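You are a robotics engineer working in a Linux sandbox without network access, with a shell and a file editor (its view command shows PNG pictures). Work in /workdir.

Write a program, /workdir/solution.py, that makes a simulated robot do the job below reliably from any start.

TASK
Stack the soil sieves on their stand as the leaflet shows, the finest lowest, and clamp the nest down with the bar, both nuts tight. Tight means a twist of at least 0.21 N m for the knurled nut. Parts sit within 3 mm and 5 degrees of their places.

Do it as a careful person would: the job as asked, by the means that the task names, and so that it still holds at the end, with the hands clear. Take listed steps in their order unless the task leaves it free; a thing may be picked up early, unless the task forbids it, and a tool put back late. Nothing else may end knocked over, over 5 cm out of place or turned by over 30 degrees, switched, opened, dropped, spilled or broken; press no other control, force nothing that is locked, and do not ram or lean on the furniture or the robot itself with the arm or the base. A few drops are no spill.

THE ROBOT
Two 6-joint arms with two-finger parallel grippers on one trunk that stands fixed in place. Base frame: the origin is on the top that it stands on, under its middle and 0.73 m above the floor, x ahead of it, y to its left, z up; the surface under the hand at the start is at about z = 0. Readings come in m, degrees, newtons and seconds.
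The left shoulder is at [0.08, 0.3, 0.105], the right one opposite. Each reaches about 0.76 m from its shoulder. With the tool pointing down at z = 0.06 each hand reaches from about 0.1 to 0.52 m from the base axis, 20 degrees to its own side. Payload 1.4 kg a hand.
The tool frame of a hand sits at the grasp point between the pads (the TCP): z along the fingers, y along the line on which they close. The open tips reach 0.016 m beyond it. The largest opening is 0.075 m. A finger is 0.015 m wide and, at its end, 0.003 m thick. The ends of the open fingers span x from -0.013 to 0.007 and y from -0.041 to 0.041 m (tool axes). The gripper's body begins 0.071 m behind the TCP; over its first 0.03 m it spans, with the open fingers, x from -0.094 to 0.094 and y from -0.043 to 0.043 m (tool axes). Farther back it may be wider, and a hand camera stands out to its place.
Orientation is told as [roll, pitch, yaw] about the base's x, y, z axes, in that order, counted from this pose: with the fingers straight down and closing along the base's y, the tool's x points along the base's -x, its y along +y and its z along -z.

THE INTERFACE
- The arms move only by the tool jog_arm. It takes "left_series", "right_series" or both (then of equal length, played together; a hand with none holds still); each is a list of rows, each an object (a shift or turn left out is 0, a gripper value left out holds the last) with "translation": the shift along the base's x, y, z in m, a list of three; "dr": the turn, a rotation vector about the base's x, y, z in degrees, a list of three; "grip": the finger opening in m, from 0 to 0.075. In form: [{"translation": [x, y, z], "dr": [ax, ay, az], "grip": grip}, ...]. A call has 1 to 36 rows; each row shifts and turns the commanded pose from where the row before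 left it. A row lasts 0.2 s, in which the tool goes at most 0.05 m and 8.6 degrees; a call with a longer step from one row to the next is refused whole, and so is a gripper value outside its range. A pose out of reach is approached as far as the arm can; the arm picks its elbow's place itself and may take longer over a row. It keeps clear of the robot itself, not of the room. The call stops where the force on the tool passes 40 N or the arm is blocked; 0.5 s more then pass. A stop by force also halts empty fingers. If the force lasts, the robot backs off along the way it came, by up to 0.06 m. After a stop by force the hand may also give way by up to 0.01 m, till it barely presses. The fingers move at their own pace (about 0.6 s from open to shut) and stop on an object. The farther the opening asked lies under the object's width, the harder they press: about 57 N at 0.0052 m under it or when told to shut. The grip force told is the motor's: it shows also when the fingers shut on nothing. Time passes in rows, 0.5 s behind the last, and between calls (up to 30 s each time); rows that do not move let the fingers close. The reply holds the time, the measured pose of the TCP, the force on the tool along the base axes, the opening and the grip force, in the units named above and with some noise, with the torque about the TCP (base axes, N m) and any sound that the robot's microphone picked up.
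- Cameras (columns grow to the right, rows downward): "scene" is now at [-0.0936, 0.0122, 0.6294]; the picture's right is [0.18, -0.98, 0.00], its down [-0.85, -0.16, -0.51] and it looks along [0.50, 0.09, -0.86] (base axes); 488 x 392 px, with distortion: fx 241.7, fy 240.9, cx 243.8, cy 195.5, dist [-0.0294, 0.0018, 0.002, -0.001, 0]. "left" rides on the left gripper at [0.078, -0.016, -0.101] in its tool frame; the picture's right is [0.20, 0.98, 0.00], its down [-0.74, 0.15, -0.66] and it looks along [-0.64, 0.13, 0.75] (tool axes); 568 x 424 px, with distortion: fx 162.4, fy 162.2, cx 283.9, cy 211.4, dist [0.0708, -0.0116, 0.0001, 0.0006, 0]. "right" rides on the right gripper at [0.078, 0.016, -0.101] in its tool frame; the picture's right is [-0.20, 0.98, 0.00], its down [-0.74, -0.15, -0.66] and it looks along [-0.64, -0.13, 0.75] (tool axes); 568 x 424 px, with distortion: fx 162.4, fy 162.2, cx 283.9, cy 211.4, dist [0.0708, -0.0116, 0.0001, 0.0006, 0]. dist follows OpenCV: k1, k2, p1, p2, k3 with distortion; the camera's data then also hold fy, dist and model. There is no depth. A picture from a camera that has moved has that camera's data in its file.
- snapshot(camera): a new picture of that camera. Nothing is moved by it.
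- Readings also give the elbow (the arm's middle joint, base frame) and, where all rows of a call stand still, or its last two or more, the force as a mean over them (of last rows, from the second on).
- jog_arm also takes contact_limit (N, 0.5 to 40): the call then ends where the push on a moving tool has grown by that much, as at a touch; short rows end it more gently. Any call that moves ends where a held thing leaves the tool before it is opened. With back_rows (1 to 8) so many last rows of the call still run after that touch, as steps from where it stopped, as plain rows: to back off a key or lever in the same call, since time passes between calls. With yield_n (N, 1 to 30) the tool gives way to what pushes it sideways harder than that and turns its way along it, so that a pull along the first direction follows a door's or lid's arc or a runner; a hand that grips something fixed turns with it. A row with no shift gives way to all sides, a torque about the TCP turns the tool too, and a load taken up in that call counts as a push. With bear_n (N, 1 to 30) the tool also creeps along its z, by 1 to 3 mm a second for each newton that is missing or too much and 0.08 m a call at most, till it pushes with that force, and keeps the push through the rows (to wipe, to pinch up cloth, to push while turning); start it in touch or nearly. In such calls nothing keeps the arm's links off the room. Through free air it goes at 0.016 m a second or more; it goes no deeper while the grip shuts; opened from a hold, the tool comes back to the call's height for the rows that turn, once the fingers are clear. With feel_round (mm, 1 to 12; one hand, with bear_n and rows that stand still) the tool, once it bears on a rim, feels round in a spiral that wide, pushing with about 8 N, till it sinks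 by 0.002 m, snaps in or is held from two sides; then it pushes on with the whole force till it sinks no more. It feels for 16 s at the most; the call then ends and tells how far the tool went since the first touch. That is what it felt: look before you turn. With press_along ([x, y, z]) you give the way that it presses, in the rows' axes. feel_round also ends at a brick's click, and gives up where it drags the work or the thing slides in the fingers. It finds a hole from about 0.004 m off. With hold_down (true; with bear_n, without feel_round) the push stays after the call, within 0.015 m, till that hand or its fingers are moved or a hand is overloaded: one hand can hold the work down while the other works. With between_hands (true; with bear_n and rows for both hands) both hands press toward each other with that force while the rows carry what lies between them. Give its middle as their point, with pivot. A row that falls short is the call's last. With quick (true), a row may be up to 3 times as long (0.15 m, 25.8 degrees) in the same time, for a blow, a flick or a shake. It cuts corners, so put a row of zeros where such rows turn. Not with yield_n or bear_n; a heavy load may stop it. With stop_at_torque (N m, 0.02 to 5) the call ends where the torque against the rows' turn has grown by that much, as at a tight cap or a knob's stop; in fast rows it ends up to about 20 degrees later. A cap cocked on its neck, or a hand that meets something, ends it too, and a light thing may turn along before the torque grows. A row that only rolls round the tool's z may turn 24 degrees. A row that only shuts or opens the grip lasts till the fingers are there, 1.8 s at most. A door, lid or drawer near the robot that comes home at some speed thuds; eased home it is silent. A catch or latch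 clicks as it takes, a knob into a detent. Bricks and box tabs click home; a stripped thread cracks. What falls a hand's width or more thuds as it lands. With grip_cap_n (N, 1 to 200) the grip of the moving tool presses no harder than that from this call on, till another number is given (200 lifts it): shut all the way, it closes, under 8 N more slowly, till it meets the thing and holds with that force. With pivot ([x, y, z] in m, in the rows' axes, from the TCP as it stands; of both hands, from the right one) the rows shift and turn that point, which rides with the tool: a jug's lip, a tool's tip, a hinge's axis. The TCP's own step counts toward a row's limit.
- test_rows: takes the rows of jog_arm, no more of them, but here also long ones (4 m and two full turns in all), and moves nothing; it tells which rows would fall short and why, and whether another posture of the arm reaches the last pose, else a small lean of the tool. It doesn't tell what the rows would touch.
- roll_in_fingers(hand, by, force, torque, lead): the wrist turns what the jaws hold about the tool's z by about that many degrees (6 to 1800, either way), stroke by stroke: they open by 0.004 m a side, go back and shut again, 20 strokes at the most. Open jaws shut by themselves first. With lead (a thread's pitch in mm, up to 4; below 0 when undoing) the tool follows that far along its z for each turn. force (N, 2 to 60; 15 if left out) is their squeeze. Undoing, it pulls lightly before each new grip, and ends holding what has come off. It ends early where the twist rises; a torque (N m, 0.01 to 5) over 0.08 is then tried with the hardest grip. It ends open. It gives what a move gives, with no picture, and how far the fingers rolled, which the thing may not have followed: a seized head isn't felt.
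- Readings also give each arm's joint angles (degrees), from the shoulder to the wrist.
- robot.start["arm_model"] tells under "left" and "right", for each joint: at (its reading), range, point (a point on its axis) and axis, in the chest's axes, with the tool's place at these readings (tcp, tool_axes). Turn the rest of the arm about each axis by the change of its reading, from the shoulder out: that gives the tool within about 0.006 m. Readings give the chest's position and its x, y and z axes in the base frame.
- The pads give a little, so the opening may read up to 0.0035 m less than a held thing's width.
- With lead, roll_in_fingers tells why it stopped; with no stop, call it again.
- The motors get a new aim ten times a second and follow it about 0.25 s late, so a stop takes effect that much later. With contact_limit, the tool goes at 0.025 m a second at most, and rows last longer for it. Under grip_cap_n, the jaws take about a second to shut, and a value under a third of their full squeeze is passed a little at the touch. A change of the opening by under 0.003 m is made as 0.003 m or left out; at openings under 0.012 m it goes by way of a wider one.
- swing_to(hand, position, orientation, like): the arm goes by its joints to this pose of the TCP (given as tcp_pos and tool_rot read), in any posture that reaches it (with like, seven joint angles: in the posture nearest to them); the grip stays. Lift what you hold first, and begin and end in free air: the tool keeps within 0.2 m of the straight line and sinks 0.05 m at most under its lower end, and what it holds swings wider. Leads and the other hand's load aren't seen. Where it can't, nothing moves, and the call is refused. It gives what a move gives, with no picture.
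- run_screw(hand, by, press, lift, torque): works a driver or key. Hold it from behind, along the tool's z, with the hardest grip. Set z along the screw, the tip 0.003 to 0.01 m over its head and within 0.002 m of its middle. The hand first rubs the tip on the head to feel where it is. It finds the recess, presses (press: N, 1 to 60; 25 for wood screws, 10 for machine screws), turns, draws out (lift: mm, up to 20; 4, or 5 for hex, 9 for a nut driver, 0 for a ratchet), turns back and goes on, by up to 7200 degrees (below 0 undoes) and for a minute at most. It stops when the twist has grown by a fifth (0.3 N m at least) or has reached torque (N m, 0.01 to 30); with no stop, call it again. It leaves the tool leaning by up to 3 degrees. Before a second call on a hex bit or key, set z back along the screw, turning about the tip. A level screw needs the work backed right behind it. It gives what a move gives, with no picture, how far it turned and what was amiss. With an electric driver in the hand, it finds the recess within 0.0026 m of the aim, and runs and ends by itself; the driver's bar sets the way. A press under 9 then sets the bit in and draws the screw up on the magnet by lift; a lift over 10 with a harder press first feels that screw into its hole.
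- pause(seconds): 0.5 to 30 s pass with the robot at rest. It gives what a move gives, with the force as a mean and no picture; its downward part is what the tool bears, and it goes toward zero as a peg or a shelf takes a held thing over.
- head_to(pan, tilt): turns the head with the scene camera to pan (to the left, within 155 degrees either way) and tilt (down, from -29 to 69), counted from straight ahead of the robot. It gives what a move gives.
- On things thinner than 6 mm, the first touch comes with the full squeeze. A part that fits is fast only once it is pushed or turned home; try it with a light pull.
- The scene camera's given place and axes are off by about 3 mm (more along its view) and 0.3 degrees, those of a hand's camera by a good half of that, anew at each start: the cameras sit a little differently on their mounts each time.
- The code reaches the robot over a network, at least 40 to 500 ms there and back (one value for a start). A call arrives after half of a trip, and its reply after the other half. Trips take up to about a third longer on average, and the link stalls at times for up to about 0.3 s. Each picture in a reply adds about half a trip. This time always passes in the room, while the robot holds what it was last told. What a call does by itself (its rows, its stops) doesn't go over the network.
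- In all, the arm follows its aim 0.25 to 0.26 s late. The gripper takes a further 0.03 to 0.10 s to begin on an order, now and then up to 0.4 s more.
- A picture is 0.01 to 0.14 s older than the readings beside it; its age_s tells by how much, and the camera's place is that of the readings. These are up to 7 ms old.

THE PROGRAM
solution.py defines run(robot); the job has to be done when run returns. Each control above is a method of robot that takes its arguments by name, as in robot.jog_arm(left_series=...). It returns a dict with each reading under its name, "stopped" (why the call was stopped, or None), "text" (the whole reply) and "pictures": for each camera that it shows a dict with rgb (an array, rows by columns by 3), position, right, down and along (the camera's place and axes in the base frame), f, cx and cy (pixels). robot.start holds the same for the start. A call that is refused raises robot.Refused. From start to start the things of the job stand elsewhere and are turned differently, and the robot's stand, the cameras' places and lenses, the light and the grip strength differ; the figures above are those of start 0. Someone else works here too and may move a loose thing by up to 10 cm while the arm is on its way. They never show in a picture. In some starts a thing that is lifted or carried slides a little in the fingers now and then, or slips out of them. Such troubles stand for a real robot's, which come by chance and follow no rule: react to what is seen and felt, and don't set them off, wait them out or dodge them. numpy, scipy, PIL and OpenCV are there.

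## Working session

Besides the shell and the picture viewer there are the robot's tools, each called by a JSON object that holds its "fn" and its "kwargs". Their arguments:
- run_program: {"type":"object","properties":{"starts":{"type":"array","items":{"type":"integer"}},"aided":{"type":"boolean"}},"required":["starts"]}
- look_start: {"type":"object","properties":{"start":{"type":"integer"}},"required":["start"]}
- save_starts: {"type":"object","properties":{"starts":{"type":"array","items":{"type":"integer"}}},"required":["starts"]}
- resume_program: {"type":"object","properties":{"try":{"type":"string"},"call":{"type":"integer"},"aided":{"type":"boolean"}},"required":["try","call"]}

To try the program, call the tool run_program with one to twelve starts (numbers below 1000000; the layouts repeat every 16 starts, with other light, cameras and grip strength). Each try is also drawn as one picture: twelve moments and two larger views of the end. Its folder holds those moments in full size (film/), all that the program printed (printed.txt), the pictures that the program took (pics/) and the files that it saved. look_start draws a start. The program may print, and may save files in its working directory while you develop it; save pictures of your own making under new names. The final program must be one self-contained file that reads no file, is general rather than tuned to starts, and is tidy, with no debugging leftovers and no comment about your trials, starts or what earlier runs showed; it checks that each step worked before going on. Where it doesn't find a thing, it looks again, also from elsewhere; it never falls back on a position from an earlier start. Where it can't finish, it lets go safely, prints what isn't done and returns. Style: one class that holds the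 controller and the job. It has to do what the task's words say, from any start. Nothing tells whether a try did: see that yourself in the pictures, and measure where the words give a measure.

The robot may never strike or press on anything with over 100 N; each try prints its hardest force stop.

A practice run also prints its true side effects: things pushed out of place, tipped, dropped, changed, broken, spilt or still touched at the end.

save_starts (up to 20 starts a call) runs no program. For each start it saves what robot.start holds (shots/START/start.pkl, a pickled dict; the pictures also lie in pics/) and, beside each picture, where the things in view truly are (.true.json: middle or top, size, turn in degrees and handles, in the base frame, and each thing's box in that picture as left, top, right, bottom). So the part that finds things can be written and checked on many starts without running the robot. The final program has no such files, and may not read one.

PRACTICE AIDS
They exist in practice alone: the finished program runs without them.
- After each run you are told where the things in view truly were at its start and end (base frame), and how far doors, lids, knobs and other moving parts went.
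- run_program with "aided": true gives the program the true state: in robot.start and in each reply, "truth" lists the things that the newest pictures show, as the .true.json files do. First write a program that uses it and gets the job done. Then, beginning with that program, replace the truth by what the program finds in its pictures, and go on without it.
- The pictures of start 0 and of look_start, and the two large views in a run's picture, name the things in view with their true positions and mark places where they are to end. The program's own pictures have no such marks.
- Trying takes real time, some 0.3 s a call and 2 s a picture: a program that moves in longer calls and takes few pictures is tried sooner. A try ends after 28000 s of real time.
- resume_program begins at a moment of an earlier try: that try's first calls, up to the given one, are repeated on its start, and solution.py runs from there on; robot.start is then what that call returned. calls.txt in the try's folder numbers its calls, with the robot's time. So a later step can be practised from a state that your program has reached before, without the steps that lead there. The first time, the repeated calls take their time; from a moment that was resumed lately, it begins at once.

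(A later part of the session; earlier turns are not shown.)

{"fn": "run_program", "kwargs": {"starts": [404,405,406,407,408,409,410,411,412,413,414,415]}}

```text
start 404: the program ran to its end; ended at 1275 s after 597 calls; force stops 0; side effects: none; picture: runs/047_start404/film.png
truly, at the start (base frame, m): sieve stand middle [0.357, -0.117, 0.096], turned 11.0 degrees; sieve pan middle [0.614, -0.427, 0.015], turned 154.0 degrees; blue sieve middle [0.215, 0.238, 0.018], turned -92.0 degrees; green sieve middle [0.16, -0.44, 0.018], turned 81.0 degrees; yellow sieve middle [0.432, 0.094, 0.018], turned 100.0 degrees; red sieve middle [0.334, -0.305, 0.018], turned -141.0 degrees; sieve lid middle [0.257, 0.084, 0.017], turned 145.0 degrees; clamp bar middle [0.531, 0.288, 0.008], turned -29.0 degrees; knurled nut middle [0.289, -0.466, 0.01], turned -65.0 degrees; knurled nut middle [0.354, -0.527, 0.01], turned 152.0 degrees; sieve leaflet middle [0.611, -0.03, 0.133], turned -90.0 degrees; soil bag packet middle [0.64, -0.6, 0.025], turned -86.0 degrees
truly, at the end (base frame, m): sieve stand middle [0.357, -0.117, 0.096], turned 11.0 degrees; sieve pan middle [0.357, -0.116, 0.032], turned -164.0 degrees; blue sieve middle [0.356, -0.117, 0.058], turned -130.0 degrees; green sieve middle [0.357, -0.117, 0.086], turned 164.0 degrees; yellow sieve middle [0.356, -0.117, 0.114], turned 85.0 degrees; red sieve middle [0.356, -0.117, 0.142], turned -105.0 degrees; sieve lid middle [0.356, -0.116, 0.169], turned 114.0 degrees; clamp bar middle [0.356, -0.117, 0.171], turned -169.0 degrees; knurled nut middle [0.433, -0.102, 0.189], turned -141.0 degrees; knurled nut middle [0.28, -0.133, 0.19], turned -81.0 degrees
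The nest is stacked and clamped.

start 405: the program ran to its end; ended at 1247 s after 565 calls; force stops 0; side effects: none; picture: runs/047_start405/film.png
truly, at the start (base frame, m): sieve stand middle [0.296, 0.039, 0.096], turned -17.0 degrees; sieve pan middle [0.423, -0.318, 0.015], turned -96.0 degrees; blue sieve middle [0.255, 0.407, 0.018], turned -90.0 degrees; green sieve middle [0.254, -0.317, 0.018], turned -178.0 degrees; yellow sieve middle [0.419, 0.225, 0.018], turned -81.0 degrees; red sieve middle [0.183, -0.133, 0.018], turned 18.0 degrees; sieve lid middle [0.249, 0.219, 0.017], turned -90.0 degrees; clamp bar middle [0.406, 0.534, 0.008], turned 9.0 degrees; knurled nut middle [0.534, -0.45, 0.01], turned -95.0 degrees; soil bag packet middle [0.64, -0.45, 0.025], turned -86.0 degrees; sieve leaflet middle [0.611, -0.029, 0.133], turned -91.0 degrees
truly, at the end (base frame, m): sieve stand middle [0.296, 0.039, 0.096], turned -17.0 degrees; sieve pan middle [0.297, 0.039, 0.032], turned -102.0 degrees; blue sieve middle [0.297, 0.038, 0.058], turned -133.0 degrees; green sieve middle [0.297, 0.038, 0.086], turned 151.0 degrees; yellow sieve middle [0.297, 0.039, 0.114], turned -130.0 degrees; red sieve middle [0.297, 0.039, 0.142], turned 43.0 degrees; sieve lid middle [0.297, 0.038, 0.169], turned -131.0 degrees; clamp bar middle [0.297, 0.038, 0.171], turned -17.0 degrees; knurled nut middle [0.371, 0.016, 0.19], turned 32.0 degrees; knurled nut middle [0.222, 0.062, 0.189], turned -151.0 degrees
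Could not fit the yellow yet: the yellow was not where it had been.
The nest is stacked and clamped.

start 406: the program ran to its end; ended at 1123 s after 616 calls; force stops 0; side effects: none; picture: runs/047_start406/film.png
truly, at the start (base frame, m): sieve stand middle [0.39, -0.018, 0.096], turned 90.0 degrees; sieve pan middle [0.437, -0.53, 0.015], turned -44.0 degrees; blue sieve middle [0.219, 0.348, 0.018], turned -92.0 degrees; green sieve middle [0.228, -0.372, 0.018], turned 120.0 degrees; yellow sieve middle [0.391, 0.159, 0.018], turned -87.0 degrees; red sieve middle [0.273, -0.199, 0.018], turned -73.0 degrees; sieve lid middle [0.251, 0.214, 0.017], turned -168.0 degrees; clamp bar middle [0.47, 0.364, 0.008], turned 87.0 degrees; knurled nut middle [0.499, -0.35, 0.01], turned -76.0 degrees; knurled nut middle [0.434, -0.36, 0.01], turned 94.0 degrees; sieve leaflet middle [0.624, -0.056, 0.133], turned -90.0 degrees; soil bag packet middle [0.64, -0.5, 0.025], turned -86.0 degrees
truly, at the end (base frame, m): sieve stand middle [0.39, -0.018, 0.096], turned 90.0 degrees; sieve pan middle [0.39, -0.018, 0.032], turned 46.0 degrees; blue sieve middle [0.389, -0.019, 0.058], turned 153.0 degrees; green sieve middle [0.39, -0.018, 0.086], turned -121.0 degrees; yellow sieve middle [0.389, -0.018, 0.114], turned -87.0 degrees; red sieve middle [0.389, -0.017, 0.142], turned -56.0 degrees; sieve lid middle [0.388, -0.017, 0.169], turned 163.0 degrees; clamp bar middle [0.39, -0.019, 0.171], turned -90.0 degrees; knurled nut middle [0.39, -0.096, 0.19], turned 17.0 degrees; knurled nut middle [0.39, 0.06, 0.189], turned 4.0 degrees
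Could not fit the lid yet: the lid was not where it had been.
Could not fit the bar yet: the bar does not go right down.
The nest is stacked and clamped.

start 407: the program ran to its end; ended at 1124 s after 596 calls; force stops 0; side effects: none; picture: runs/047_start407/film.png
truly, at the start (base frame, m): sieve stand middle [0.247, 0.179, 0.096], turned 17.0 degrees; sieve pan middle [0.406, -0.02, 0.015], turned -12.0 degrees; blue sieve middle [0.381, 0.58, 0.018], turned -28.0 degrees; green sieve middle [0.171, -0.161, 0.018], turned -98.0 degrees; yellow sieve middle [0.422, 0.411, 0.018], turned -82.0 degrees; red sieve middle [0.157, -0.01, 0.018], turned 40.0 degrees; sieve lid middle [0.281, 0.38, 0.017], turned -108.0 degrees; clamp bar middle [0.586, 0.594, 0.008], turned 130.0 degrees; knurled nut middle [0.368, -0.137, 0.01], turned -99.0 degrees; knurled nut middle [0.607, -0.157, 0.01], turned -112.0 degrees; soil bag packet middle [0.64, -0.3, 0.025], turned -86.0 degrees; sieve leaflet middle [0.604, 0.096, 0.133], turned -93.0 degrees
truly, at the end (base frame, m): sieve stand middle [0.247, 0.179, 0.096], turned 17.0 degrees; sieve pan middle [0.246, 0.18, 0.032], turned 33.0 degrees; blue sieve middle [0.247, 0.18, 0.058], turned -65.0 degrees; green sieve middle [0.247, 0.18, 0.086], turned -29.0 degrees; yellow sieve middle [0.247, 0.179, 0.114], turned -127.0 degrees; red sieve middle [0.247, 0.18, 0.142], turned 86.0 degrees; sieve lid middle [0.247, 0.179, 0.169], turned -176.0 degrees; clamp bar middle [0.247, 0.18, 0.171], turned -163.0 degrees; knurled nut middle [0.172, 0.157, 0.19], turned -57.0 degrees; knurled nut middle [0.322, 0.202, 0.189], turned 123.0 degrees
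Could not put on nut 2 yet: the place is out of the right arm's reach.
The nest is stacked and clamped.

start 408: the program ran to its end; ended at 1230 s after 589 calls; force stops 0; side effects: none; picture: runs/047_start408/film.png
truly, at the start (base frame, m): sieve stand middle [0.264, 0.003, 0.096], turned 168.0 degrees; sieve pan middle [0.437, -0.199, 0.015], turned -71.0 degrees; blue sieve middle [0.34, 0.426, 0.018], turned -95.0 degrees; green sieve middle [0.218, -0.363, 0.018], turned 23.0 degrees; yellow sieve middle [0.375, 0.227, 0.018], turned -71.0 degrees; red sieve middle [0.216, -0.171, 0.018], turned -146.0 degrees; sieve lid middle [0.215, 0.197, 0.017], turned -85.0 degrees; clamp bar middle [0.59, 0.326, 0.008], turned 59.0 degrees; knurled nut middle [0.412, -0.418, 0.01], turned -125.0 degrees; knurled nut middle [0.383, -0.522, 0.01], turned -45.0 degrees; soil bag packet middle [0.64, -0.5, 0.025], turned -86.0 degrees; sieve leaflet middle [0.62, -0.039, 0.133], turned -90.0 degrees
truly, at the end (base frame, m): sieve stand middle [0.265, 0.002, 0.096], turned 168.0 degrees; sieve pan middle [0.264, 0.002, 0.032], turned -82.0 degrees; blue sieve middle [0.265, 0.002, 0.058], turned -163.0 degrees; green sieve middle [0.264, 0.002, 0.086], turned 10.0 degrees; yellow sieve middle [0.265, 0.001, 0.114], turned -114.0 degrees; red sieve middle [0.265, 0.001, 0.142], turned -140.0 degrees; sieve lid middle [0.265, 0.001, 0.169], turned -158.0 degrees; clamp bar middle [0.265, 0.002, 0.171], turned -12.0 degrees; knurled nut middle [0.188, 0.019, 0.189], turned 141.0 degrees; knurled nut middle [0.341, -0.014, 0.19], turned 88.0 degrees
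Could not fit the lid yet: the lid was not where it had been.
The nest is stacked and clamped.

start 409: the program ran to its end; ended at 1127 s after 621 calls; force stops 0; side effects: none; picture: runs/047_start409/film.png
truly, at the start (base frame, m): sieve stand middle [0.376, -0.019, 0.096], turned 9.0 degrees; sieve pan middle [0.427, -0.19, 0.015], turned -80.0 degrees; blue sieve middle [0.299, 0.362, 0.018], turned -133.0 degrees; green sieve middle [0.279, -0.448, 0.018], turned -28.0 degrees; yellow sieve middle [0.437, 0.134, 0.018], turned 89.0 degrees; red sieve middle [0.22, -0.229, 0.018], turned 70.0 degrees; sieve lid middle [0.153, 0.022, 0.017], turned 15.0 degrees; clamp bar middle [0.508, 0.307, 0.008], turned 177.0 degrees; knurled nut middle [0.511, -0.329, 0.01], turned 77.0 degrees; knurled nut middle [0.546, -0.258, 0.01], turned 133.0 degrees; soil bag packet middle [0.64, -0.5, 0.025], turned -86.0 degrees; sieve leaflet middle [0.617, -0.004, 0.133], turned -91.0 degrees
truly, at the end (base frame, m): sieve stand middle [0.376, -0.019, 0.096], turned 9.0 degrees; sieve pan middle [0.378, -0.02, 0.032], turned -58.0 degrees; blue sieve middle [0.377, -0.02, 0.058], turned -142.0 degrees; green sieve middle [0.377, -0.019, 0.086], turned 41.0 degrees; yellow sieve middle [0.377, -0.019, 0.114], turned 79.0 degrees; red sieve middle [0.378, -0.019, 0.142], turned 96.0 degrees; sieve lid middle [0.377, -0.019, 0.169], turned -19.0 degrees; clamp bar middle [0.376, -0.019, 0.171], turned -171.0 degrees; knurled nut middle [0.299, -0.031, 0.189], turned -6.0 degrees; knurled nut middle [0.453, -0.007, 0.19], turned 158.0 degrees
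The nest is stacked and clamped.

start 410: the program ran to its end; ended at 1145 s after 610 calls; force stops 0; side effects: none; picture: runs/047_start410/film.png
truly, at the start (base frame, m): sieve stand middle [0.358, 0.014, 0.096], turned -18.0 degrees; sieve pan middle [0.43, -0.172, 0.015], turned -88.0 degrees; blue sieve middle [0.319, 0.347, 0.018], turned -88.0 degrees; green sieve middle [0.225, -0.43, 0.018], turned -20.0 degrees; yellow sieve middle [0.443, 0.207, 0.018], turned -84.0 degrees; red sieve middle [0.29, -0.229, 0.018], turned 175.0 degrees; sieve lid middle [0.292, 0.18, 0.017], turned -94.0 degrees; clamp bar middle [0.526, 0.444, 0.008], turned -25.0 degrees; knurled nut middle [0.138, -0.077, 0.01], turned 147.0 degrees; knurled nut middle [0.445, -0.384, 0.01], turned -12.0 degrees; soil bag packet middle [0.64, -0.5, 0.025], turned -86.0 degrees; sieve leaflet middle [0.612, 0.011, 0.133], turned -89.0 degrees
truly, at the end (base frame, m): sieve stand middle [0.358, 0.014, 0.096], turned -18.0 degrees; sieve pan middle [0.359, 0.015, 0.032], turned -112.0 degrees; blue sieve middle [0.358, 0.015, 0.058], turned -132.0 degrees; green sieve middle [0.359, 0.016, 0.086], turned -9.0 degrees; yellow sieve middle [0.359, 0.016, 0.114], turned -118.0 degrees; red sieve middle [0.359, 0.016, 0.142], turned -138.0 degrees; sieve lid middle [0.359, 0.015, 0.169], turned -118.0 degrees; clamp bar middle [0.359, 0.015, 0.171], turned -18.0 degrees; knurled nut middle [0.284, 0.039, 0.19], turned -133.0 degrees; knurled nut middle [0.432, -0.01, 0.189], turned -111.0 degrees
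Could not fit the lid yet: the lid was not where it had been.
The nest is stacked and clamped.

start 411: the program ran to its end; ended at 1020 s after 559 calls; force stops 0; side effects: none; picture: runs/047_start411/film.png
truly, at the start (base frame, m): sieve stand middle [0.35, -0.032, 0.096], turned 81.0 degrees; sieve pan middle [0.431, -0.224, 0.015], turned -91.0 degrees; blue sieve middle [0.338, 0.396, 0.018], turned 1.0 degrees; green sieve middle [0.339, -0.359, 0.018], turned -99.0 degrees; yellow sieve middle [0.304, 0.152, 0.018], turned -95.0 degrees; red sieve middle [0.182, -0.189, 0.018], turned 143.0 degrees; sieve lid middle [0.164, 0.039, 0.017], turned -68.0 degrees; clamp bar middle [0.536, 0.388, 0.008], turned -69.0 degrees; knurled nut middle [0.489, -0.315, 0.01], turned -127.0 degrees; knurled nut middle [0.607, -0.306, 0.01], turned 14.0 degrees; soil bag packet middle [0.64, -0.5, 0.025], turned -86.0 degrees; sieve leaflet middle [0.62, 0.026, 0.133], turned -89.0 degrees
truly, at the end (base frame, m): sieve stand middle [0.35, -0.032, 0.096], turned 81.0 degrees; sieve pan middle [0.35, -0.032, 0.033], turned -52.0 degrees; blue sieve middle [0.35, -0.033, 0.058], turned -92.0 degrees; green sieve middle [0.35, -0.033, 0.086], turned -33.0 degrees; yellow sieve middle [0.35, -0.032, 0.114], turned -116.0 degrees; red sieve middle [0.35, -0.031, 0.142], turned 163.0 degrees; sieve lid middle [0.351, -0.032, 0.169], turned 26.0 degrees; clamp bar middle [0.35, -0.032, 0.171], turned -99.0 degrees; knurled nut middle [0.339, -0.109, 0.19], turned -44.0 degrees; knurled nut middle [0.362, 0.045, 0.189], turned -84.0 degrees
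The nest is stacked and clamped.

start 412: the program ran to its end; ended at 1187 s after 606 calls; force stops 0; side effects: none; picture: runs/047_start412/film.png
truly, at the start (base frame, m): sieve stand middle [0.342, 0.072, 0.096], turned -167.0 degrees; sieve pan middle [0.523, -0.243, 0.015], turned 81.0 degrees; blue sieve middle [0.304, 0.46, 0.018], turned 5.0 degrees; green sieve middle [0.304, -0.364, 0.018], turned -96.0 degrees; yellow sieve middle [0.415, 0.285, 0.018], turned -87.0 degrees; red sieve middle [0.182, -0.113, 0.018], turned -135.0 degrees; sieve lid middle [0.266, 0.27, 0.017], turned -176.0 degrees; clamp bar middle [0.558, 0.502, 0.008], turned 50.0 degrees; knurled nut middle [0.384, -0.095, 0.01], turned 6.0 degrees; knurled nut middle [0.505, -0.373, 0.01], turned 10.0 degrees; soil bag packet middle [0.64, -0.4, 0.025], turned -86.0 degrees; sieve leaflet middle [0.609, 0.08, 0.133], turned -90.0 degrees
truly, at the end (base frame, m): sieve stand middle [0.342, 0.072, 0.096], turned -167.0 degrees; sieve pan middle [0.343, 0.072, 0.032], turned 111.0 degrees; blue sieve middle [0.342, 0.072, 0.058], turned -47.0 degrees; green sieve middle [0.341, 0.071, 0.086], turned -35.0 degrees; yellow sieve middle [0.341, 0.071, 0.114], turned -115.0 degrees; red sieve middle [0.34, 0.071, 0.142], turned -99.0 degrees; sieve lid middle [0.341, 0.07, 0.169], turned 130.0 degrees; clamp bar middle [0.342, 0.071, 0.171], turned 13.0 degrees; knurled nut middle [0.418, 0.09, 0.19], turned 72.0 degrees; knurled nut middle [0.266, 0.055, 0.189], turned -111.0 degrees
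Could not put on nut 2 yet: the nut 2 was not where it had been.
Could not put on nut 2 yet: the right arm was stopped: stopped in row 8 (right hand): the held thing left the tool; the commanded pose is now the measured one.
The nest is stacked and clamped.

start 413: the program ran to its end; ended at 1049 s after 564 calls; force stops 0; side effects: none; picture: runs/047_start413/film.png
truly, at the start (base frame, m): sieve stand middle [0.315, 0.048, 0.096], turned 87.0 degrees; sieve pan middle [0.426, -0.147, 0.015], turned 90.0 degrees; blue sieve middle [0.341, 0.431, 0.018], turned 95.0 degrees; green sieve middle [0.273, -0.333, 0.018], turned 13.0 degrees; yellow sieve middle [0.422, 0.228, 0.018], turned -87.0 degrees; red sieve middle [0.272, -0.161, 0.018], turned 112.0 degrees; sieve lid middle [0.249, 0.258, 0.017], turned -125.0 degrees; clamp bar middle [0.533, 0.461, 0.008], turned -176.0 degrees; knurled nut middle [0.386, -0.274, 0.01], turned -84.0 degrees; knurled nut middle [0.405, -0.396, 0.01], turned -21.0 degrees; soil bag packet middle [0.64, -0.4, 0.025], turned -86.0 degrees; sieve leaflet middle [0.621, 0.076, 0.133], turned -91.0 degrees
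truly, at the end (base frame, m): sieve stand middle [0.315, 0.048, 0.096], turned 87.0 degrees; sieve pan middle [0.314, 0.047, 0.032], turned 141.0 degrees; blue sieve middle [0.314, 0.047, 0.058], turned 3.0 degrees; green sieve middle [0.314, 0.048, 0.086], turned 106.0 degrees; yellow sieve middle [0.314, 0.047, 0.114], turned -125.0 degrees; red sieve middle [0.315, 0.047, 0.142], turned 133.0 degrees; sieve lid middle [0.315, 0.047, 0.169], turned 172.0 degrees; clamp bar middle [0.314, 0.047, 0.171], turned 87.0 degrees; knurled nut middle [0.312, -0.03, 0.19], turned 15.0 degrees; knurled nut middle [0.319, 0.126, 0.189], turned -107.0 degrees
The nest is stacked and clamped.

start 414: the program ran to its end; ended at 1103 s after 581 calls; force stops 0; side effects: none; picture: runs/047_start414/film.png
truly, at the start (base frame, m): sieve stand middle [0.331, -0.12, 0.096], turned -7.0 degrees; sieve pan middle [0.422, -0.344, 0.015], turned -147.0 degrees; blue sieve middle [0.186, 0.256, 0.018], turned -66.0 degrees; green sieve middle [0.358, -0.55, 0.018], turned 132.0 degrees; yellow sieve middle [0.292, 0.054, 0.018], turned 84.0 degrees; red sieve middle [0.201, -0.282, 0.018], turned -30.0 degrees; sieve lid middle [0.146, -0.016, 0.017], turned -173.0 degrees; clamp bar middle [0.534, 0.271, 0.008], turned 164.0 degrees; knurled nut middle [0.61, -0.356, 0.01], turned 174.0 degrees; knurled nut middle [0.161, -0.402, 0.01], turned -146.0 degrees; sieve leaflet middle [0.614, -0.049, 0.133], turned -89.0 degrees; soil bag packet middle [0.64, -0.6, 0.025], turned -86.0 degrees
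truly, at the end (base frame, m): sieve stand middle [0.331, -0.12, 0.096], turned -7.0 degrees; sieve pan middle [0.331, -0.12, 0.032], turned -117.0 degrees; blue sieve middle [0.332, -0.12, 0.058], turned -110.0 degrees; green sieve middle [0.332, -0.119, 0.086], turned -164.0 degrees; yellow sieve middle [0.332, -0.12, 0.114], turned 60.0 degrees; red sieve middle [0.333, -0.119, 0.142], turned -68.0 degrees; sieve lid middle [0.333, -0.12, 0.169], turned 144.0 degrees; clamp bar middle [0.331, -0.119, 0.171], turned 173.0 degrees; knurled nut middle [0.409, -0.129, 0.189], turned 63.0 degrees; knurled nut middle [0.254, -0.111, 0.19], turned 16.0 degrees
The nest is stacked and clamped.

start 415: the program ran to its end; ended at 1094 s after 593 calls; force stops 0; side effects: none; picture: runs/047_start415/film.png
truly, at the start (base frame, m): sieve stand middle [0.388, -0.111, 0.096], turned -106.0 degrees; sieve pan middle [0.474, -0.397, 0.015], turned -163.0 degrees; blue sieve middle [0.128, 0.152, 0.018], turned -71.0 degrees; green sieve middle [0.289, -0.585, 0.018], turned -177.0 degrees; yellow sieve middle [0.345, 0.088, 0.018], turned -60.0 degrees; red sieve middle [0.218, -0.274, 0.018], turned -83.0 degrees; sieve lid middle [0.134, -0.052, 0.017], turned -152.0 degrees; clamp bar middle [0.367, 0.282, 0.008], turned 76.0 degrees; knurled nut middle [0.356, -0.307, 0.01], turned 66.0 degrees; sieve leaflet middle [0.615, -0.097, 0.133], turned -89.0 degrees; soil bag packet middle [0.64, -0.6, 0.025], turned -86.0 degrees
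truly, at the end (base frame, m): sieve stand middle [0.388, -0.111, 0.096], turned -106.0 degrees; sieve pan middle [0.388, -0.111, 0.032], turned -102.0 degrees; blue sieve middle [0.388, -0.112, 0.058], turned -131.0 degrees; green sieve middle [0.388, -0.111, 0.086], turned -79.0 degrees; yellow sieve middle [0.387, -0.11, 0.114], turned -77.0 degrees; red sieve middle [0.388, -0.11, 0.142], turned -33.0 degrees; sieve lid middle [0.388, -0.11, 0.169], turned 162.0 degrees; clamp bar middle [0.388, -0.11, 0.171], turned 74.0 degrees; knurled nut middle [0.366, -0.186, 0.19], turned 147.0 degrees; knurled nut middle [0.41, -0.036, 0.189], turned 19.0 degrees
Could not fit the yellow yet: the yellow was not where it had been.
The nest is stacked and clamped.
```

```bash
cd /workdir && md5sum solution.py dev/sol_final_d.py && ls runs/047_start412 runs/047_start412/film | head -30; tail -12 runs/047_start412/calls.txt | cut -c1-200; cat runs/047_*/printed.txt | cut -c1-110 | sort | uniq -c; python3 - <<'E'
import cv2,glob,numpy as np
ims=[]
for f in sorted(glob.glob('/workdir/runs/047_*/film.png')):
    im=cv2.imread(f);t=im[400:600,995:1245];t=cv2.resize(t[20:150,40:210],(425,325),interpolation=cv2.INTER_CUBIC)
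    cv2.putText(t,f.split('start')[1][:3],(5,20),0,.7,(0,255,255),2);ims.append(t)
cv2.imwrite('/workdir/dev/ends.png',np.vstack([np.hstack(ims[i:i+4]) for i in range(0,12,4)]))
E
```

```text
701f9634de7b4d091fcda9fb35eb29e4  solution.py
701f9634de7b4d091fcda9fb35eb29e4  dev/sol_final_d.py
runs/047_start412:
calls.txt
film
film.png
pics
printed.txt
solution.py

runs/047_start412/film:
00_0s.png
01_82s.png
02_117s.png
03_173s.png
04_262s.png
05_376s.png
06_496s.png
07_646s.png
08_675s.png
09_835s.png
10_984s.png
11_1187s.png
595 1168.5 s jog_arm
596 1170.2 s jog_arm
597 1172.2 s jog_arm
598 1173.2 s jog_arm
599 1174.5 s jog_arm
600 1174.7 s snapshot
601 1177.0 s jog_arm
602 1178.9 s jog_arm
603 1180.4 s jog_arm
604 1181.5 s jog_arm
605 1183.2 s jog_arm
606 1186.7 s jog_arm
      1 Could not fit the bar yet: the bar does not go right down.
      3 Could not fit the lid yet: the lid was not where it had been.
      2 Could not fit the yellow yet: the yellow was not where it had been.
      1 Could not put on nut 2 yet: the nut 2 was not where it had been.
      1 Could not put on nut 2 yet: the place is out of the right arm's reach.
      1 Could not put on nut 2 yet: the right arm was stopped: stopped in row 8 (right hand): the held thing left the 
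     12 The nest is stacked and clamped.
```

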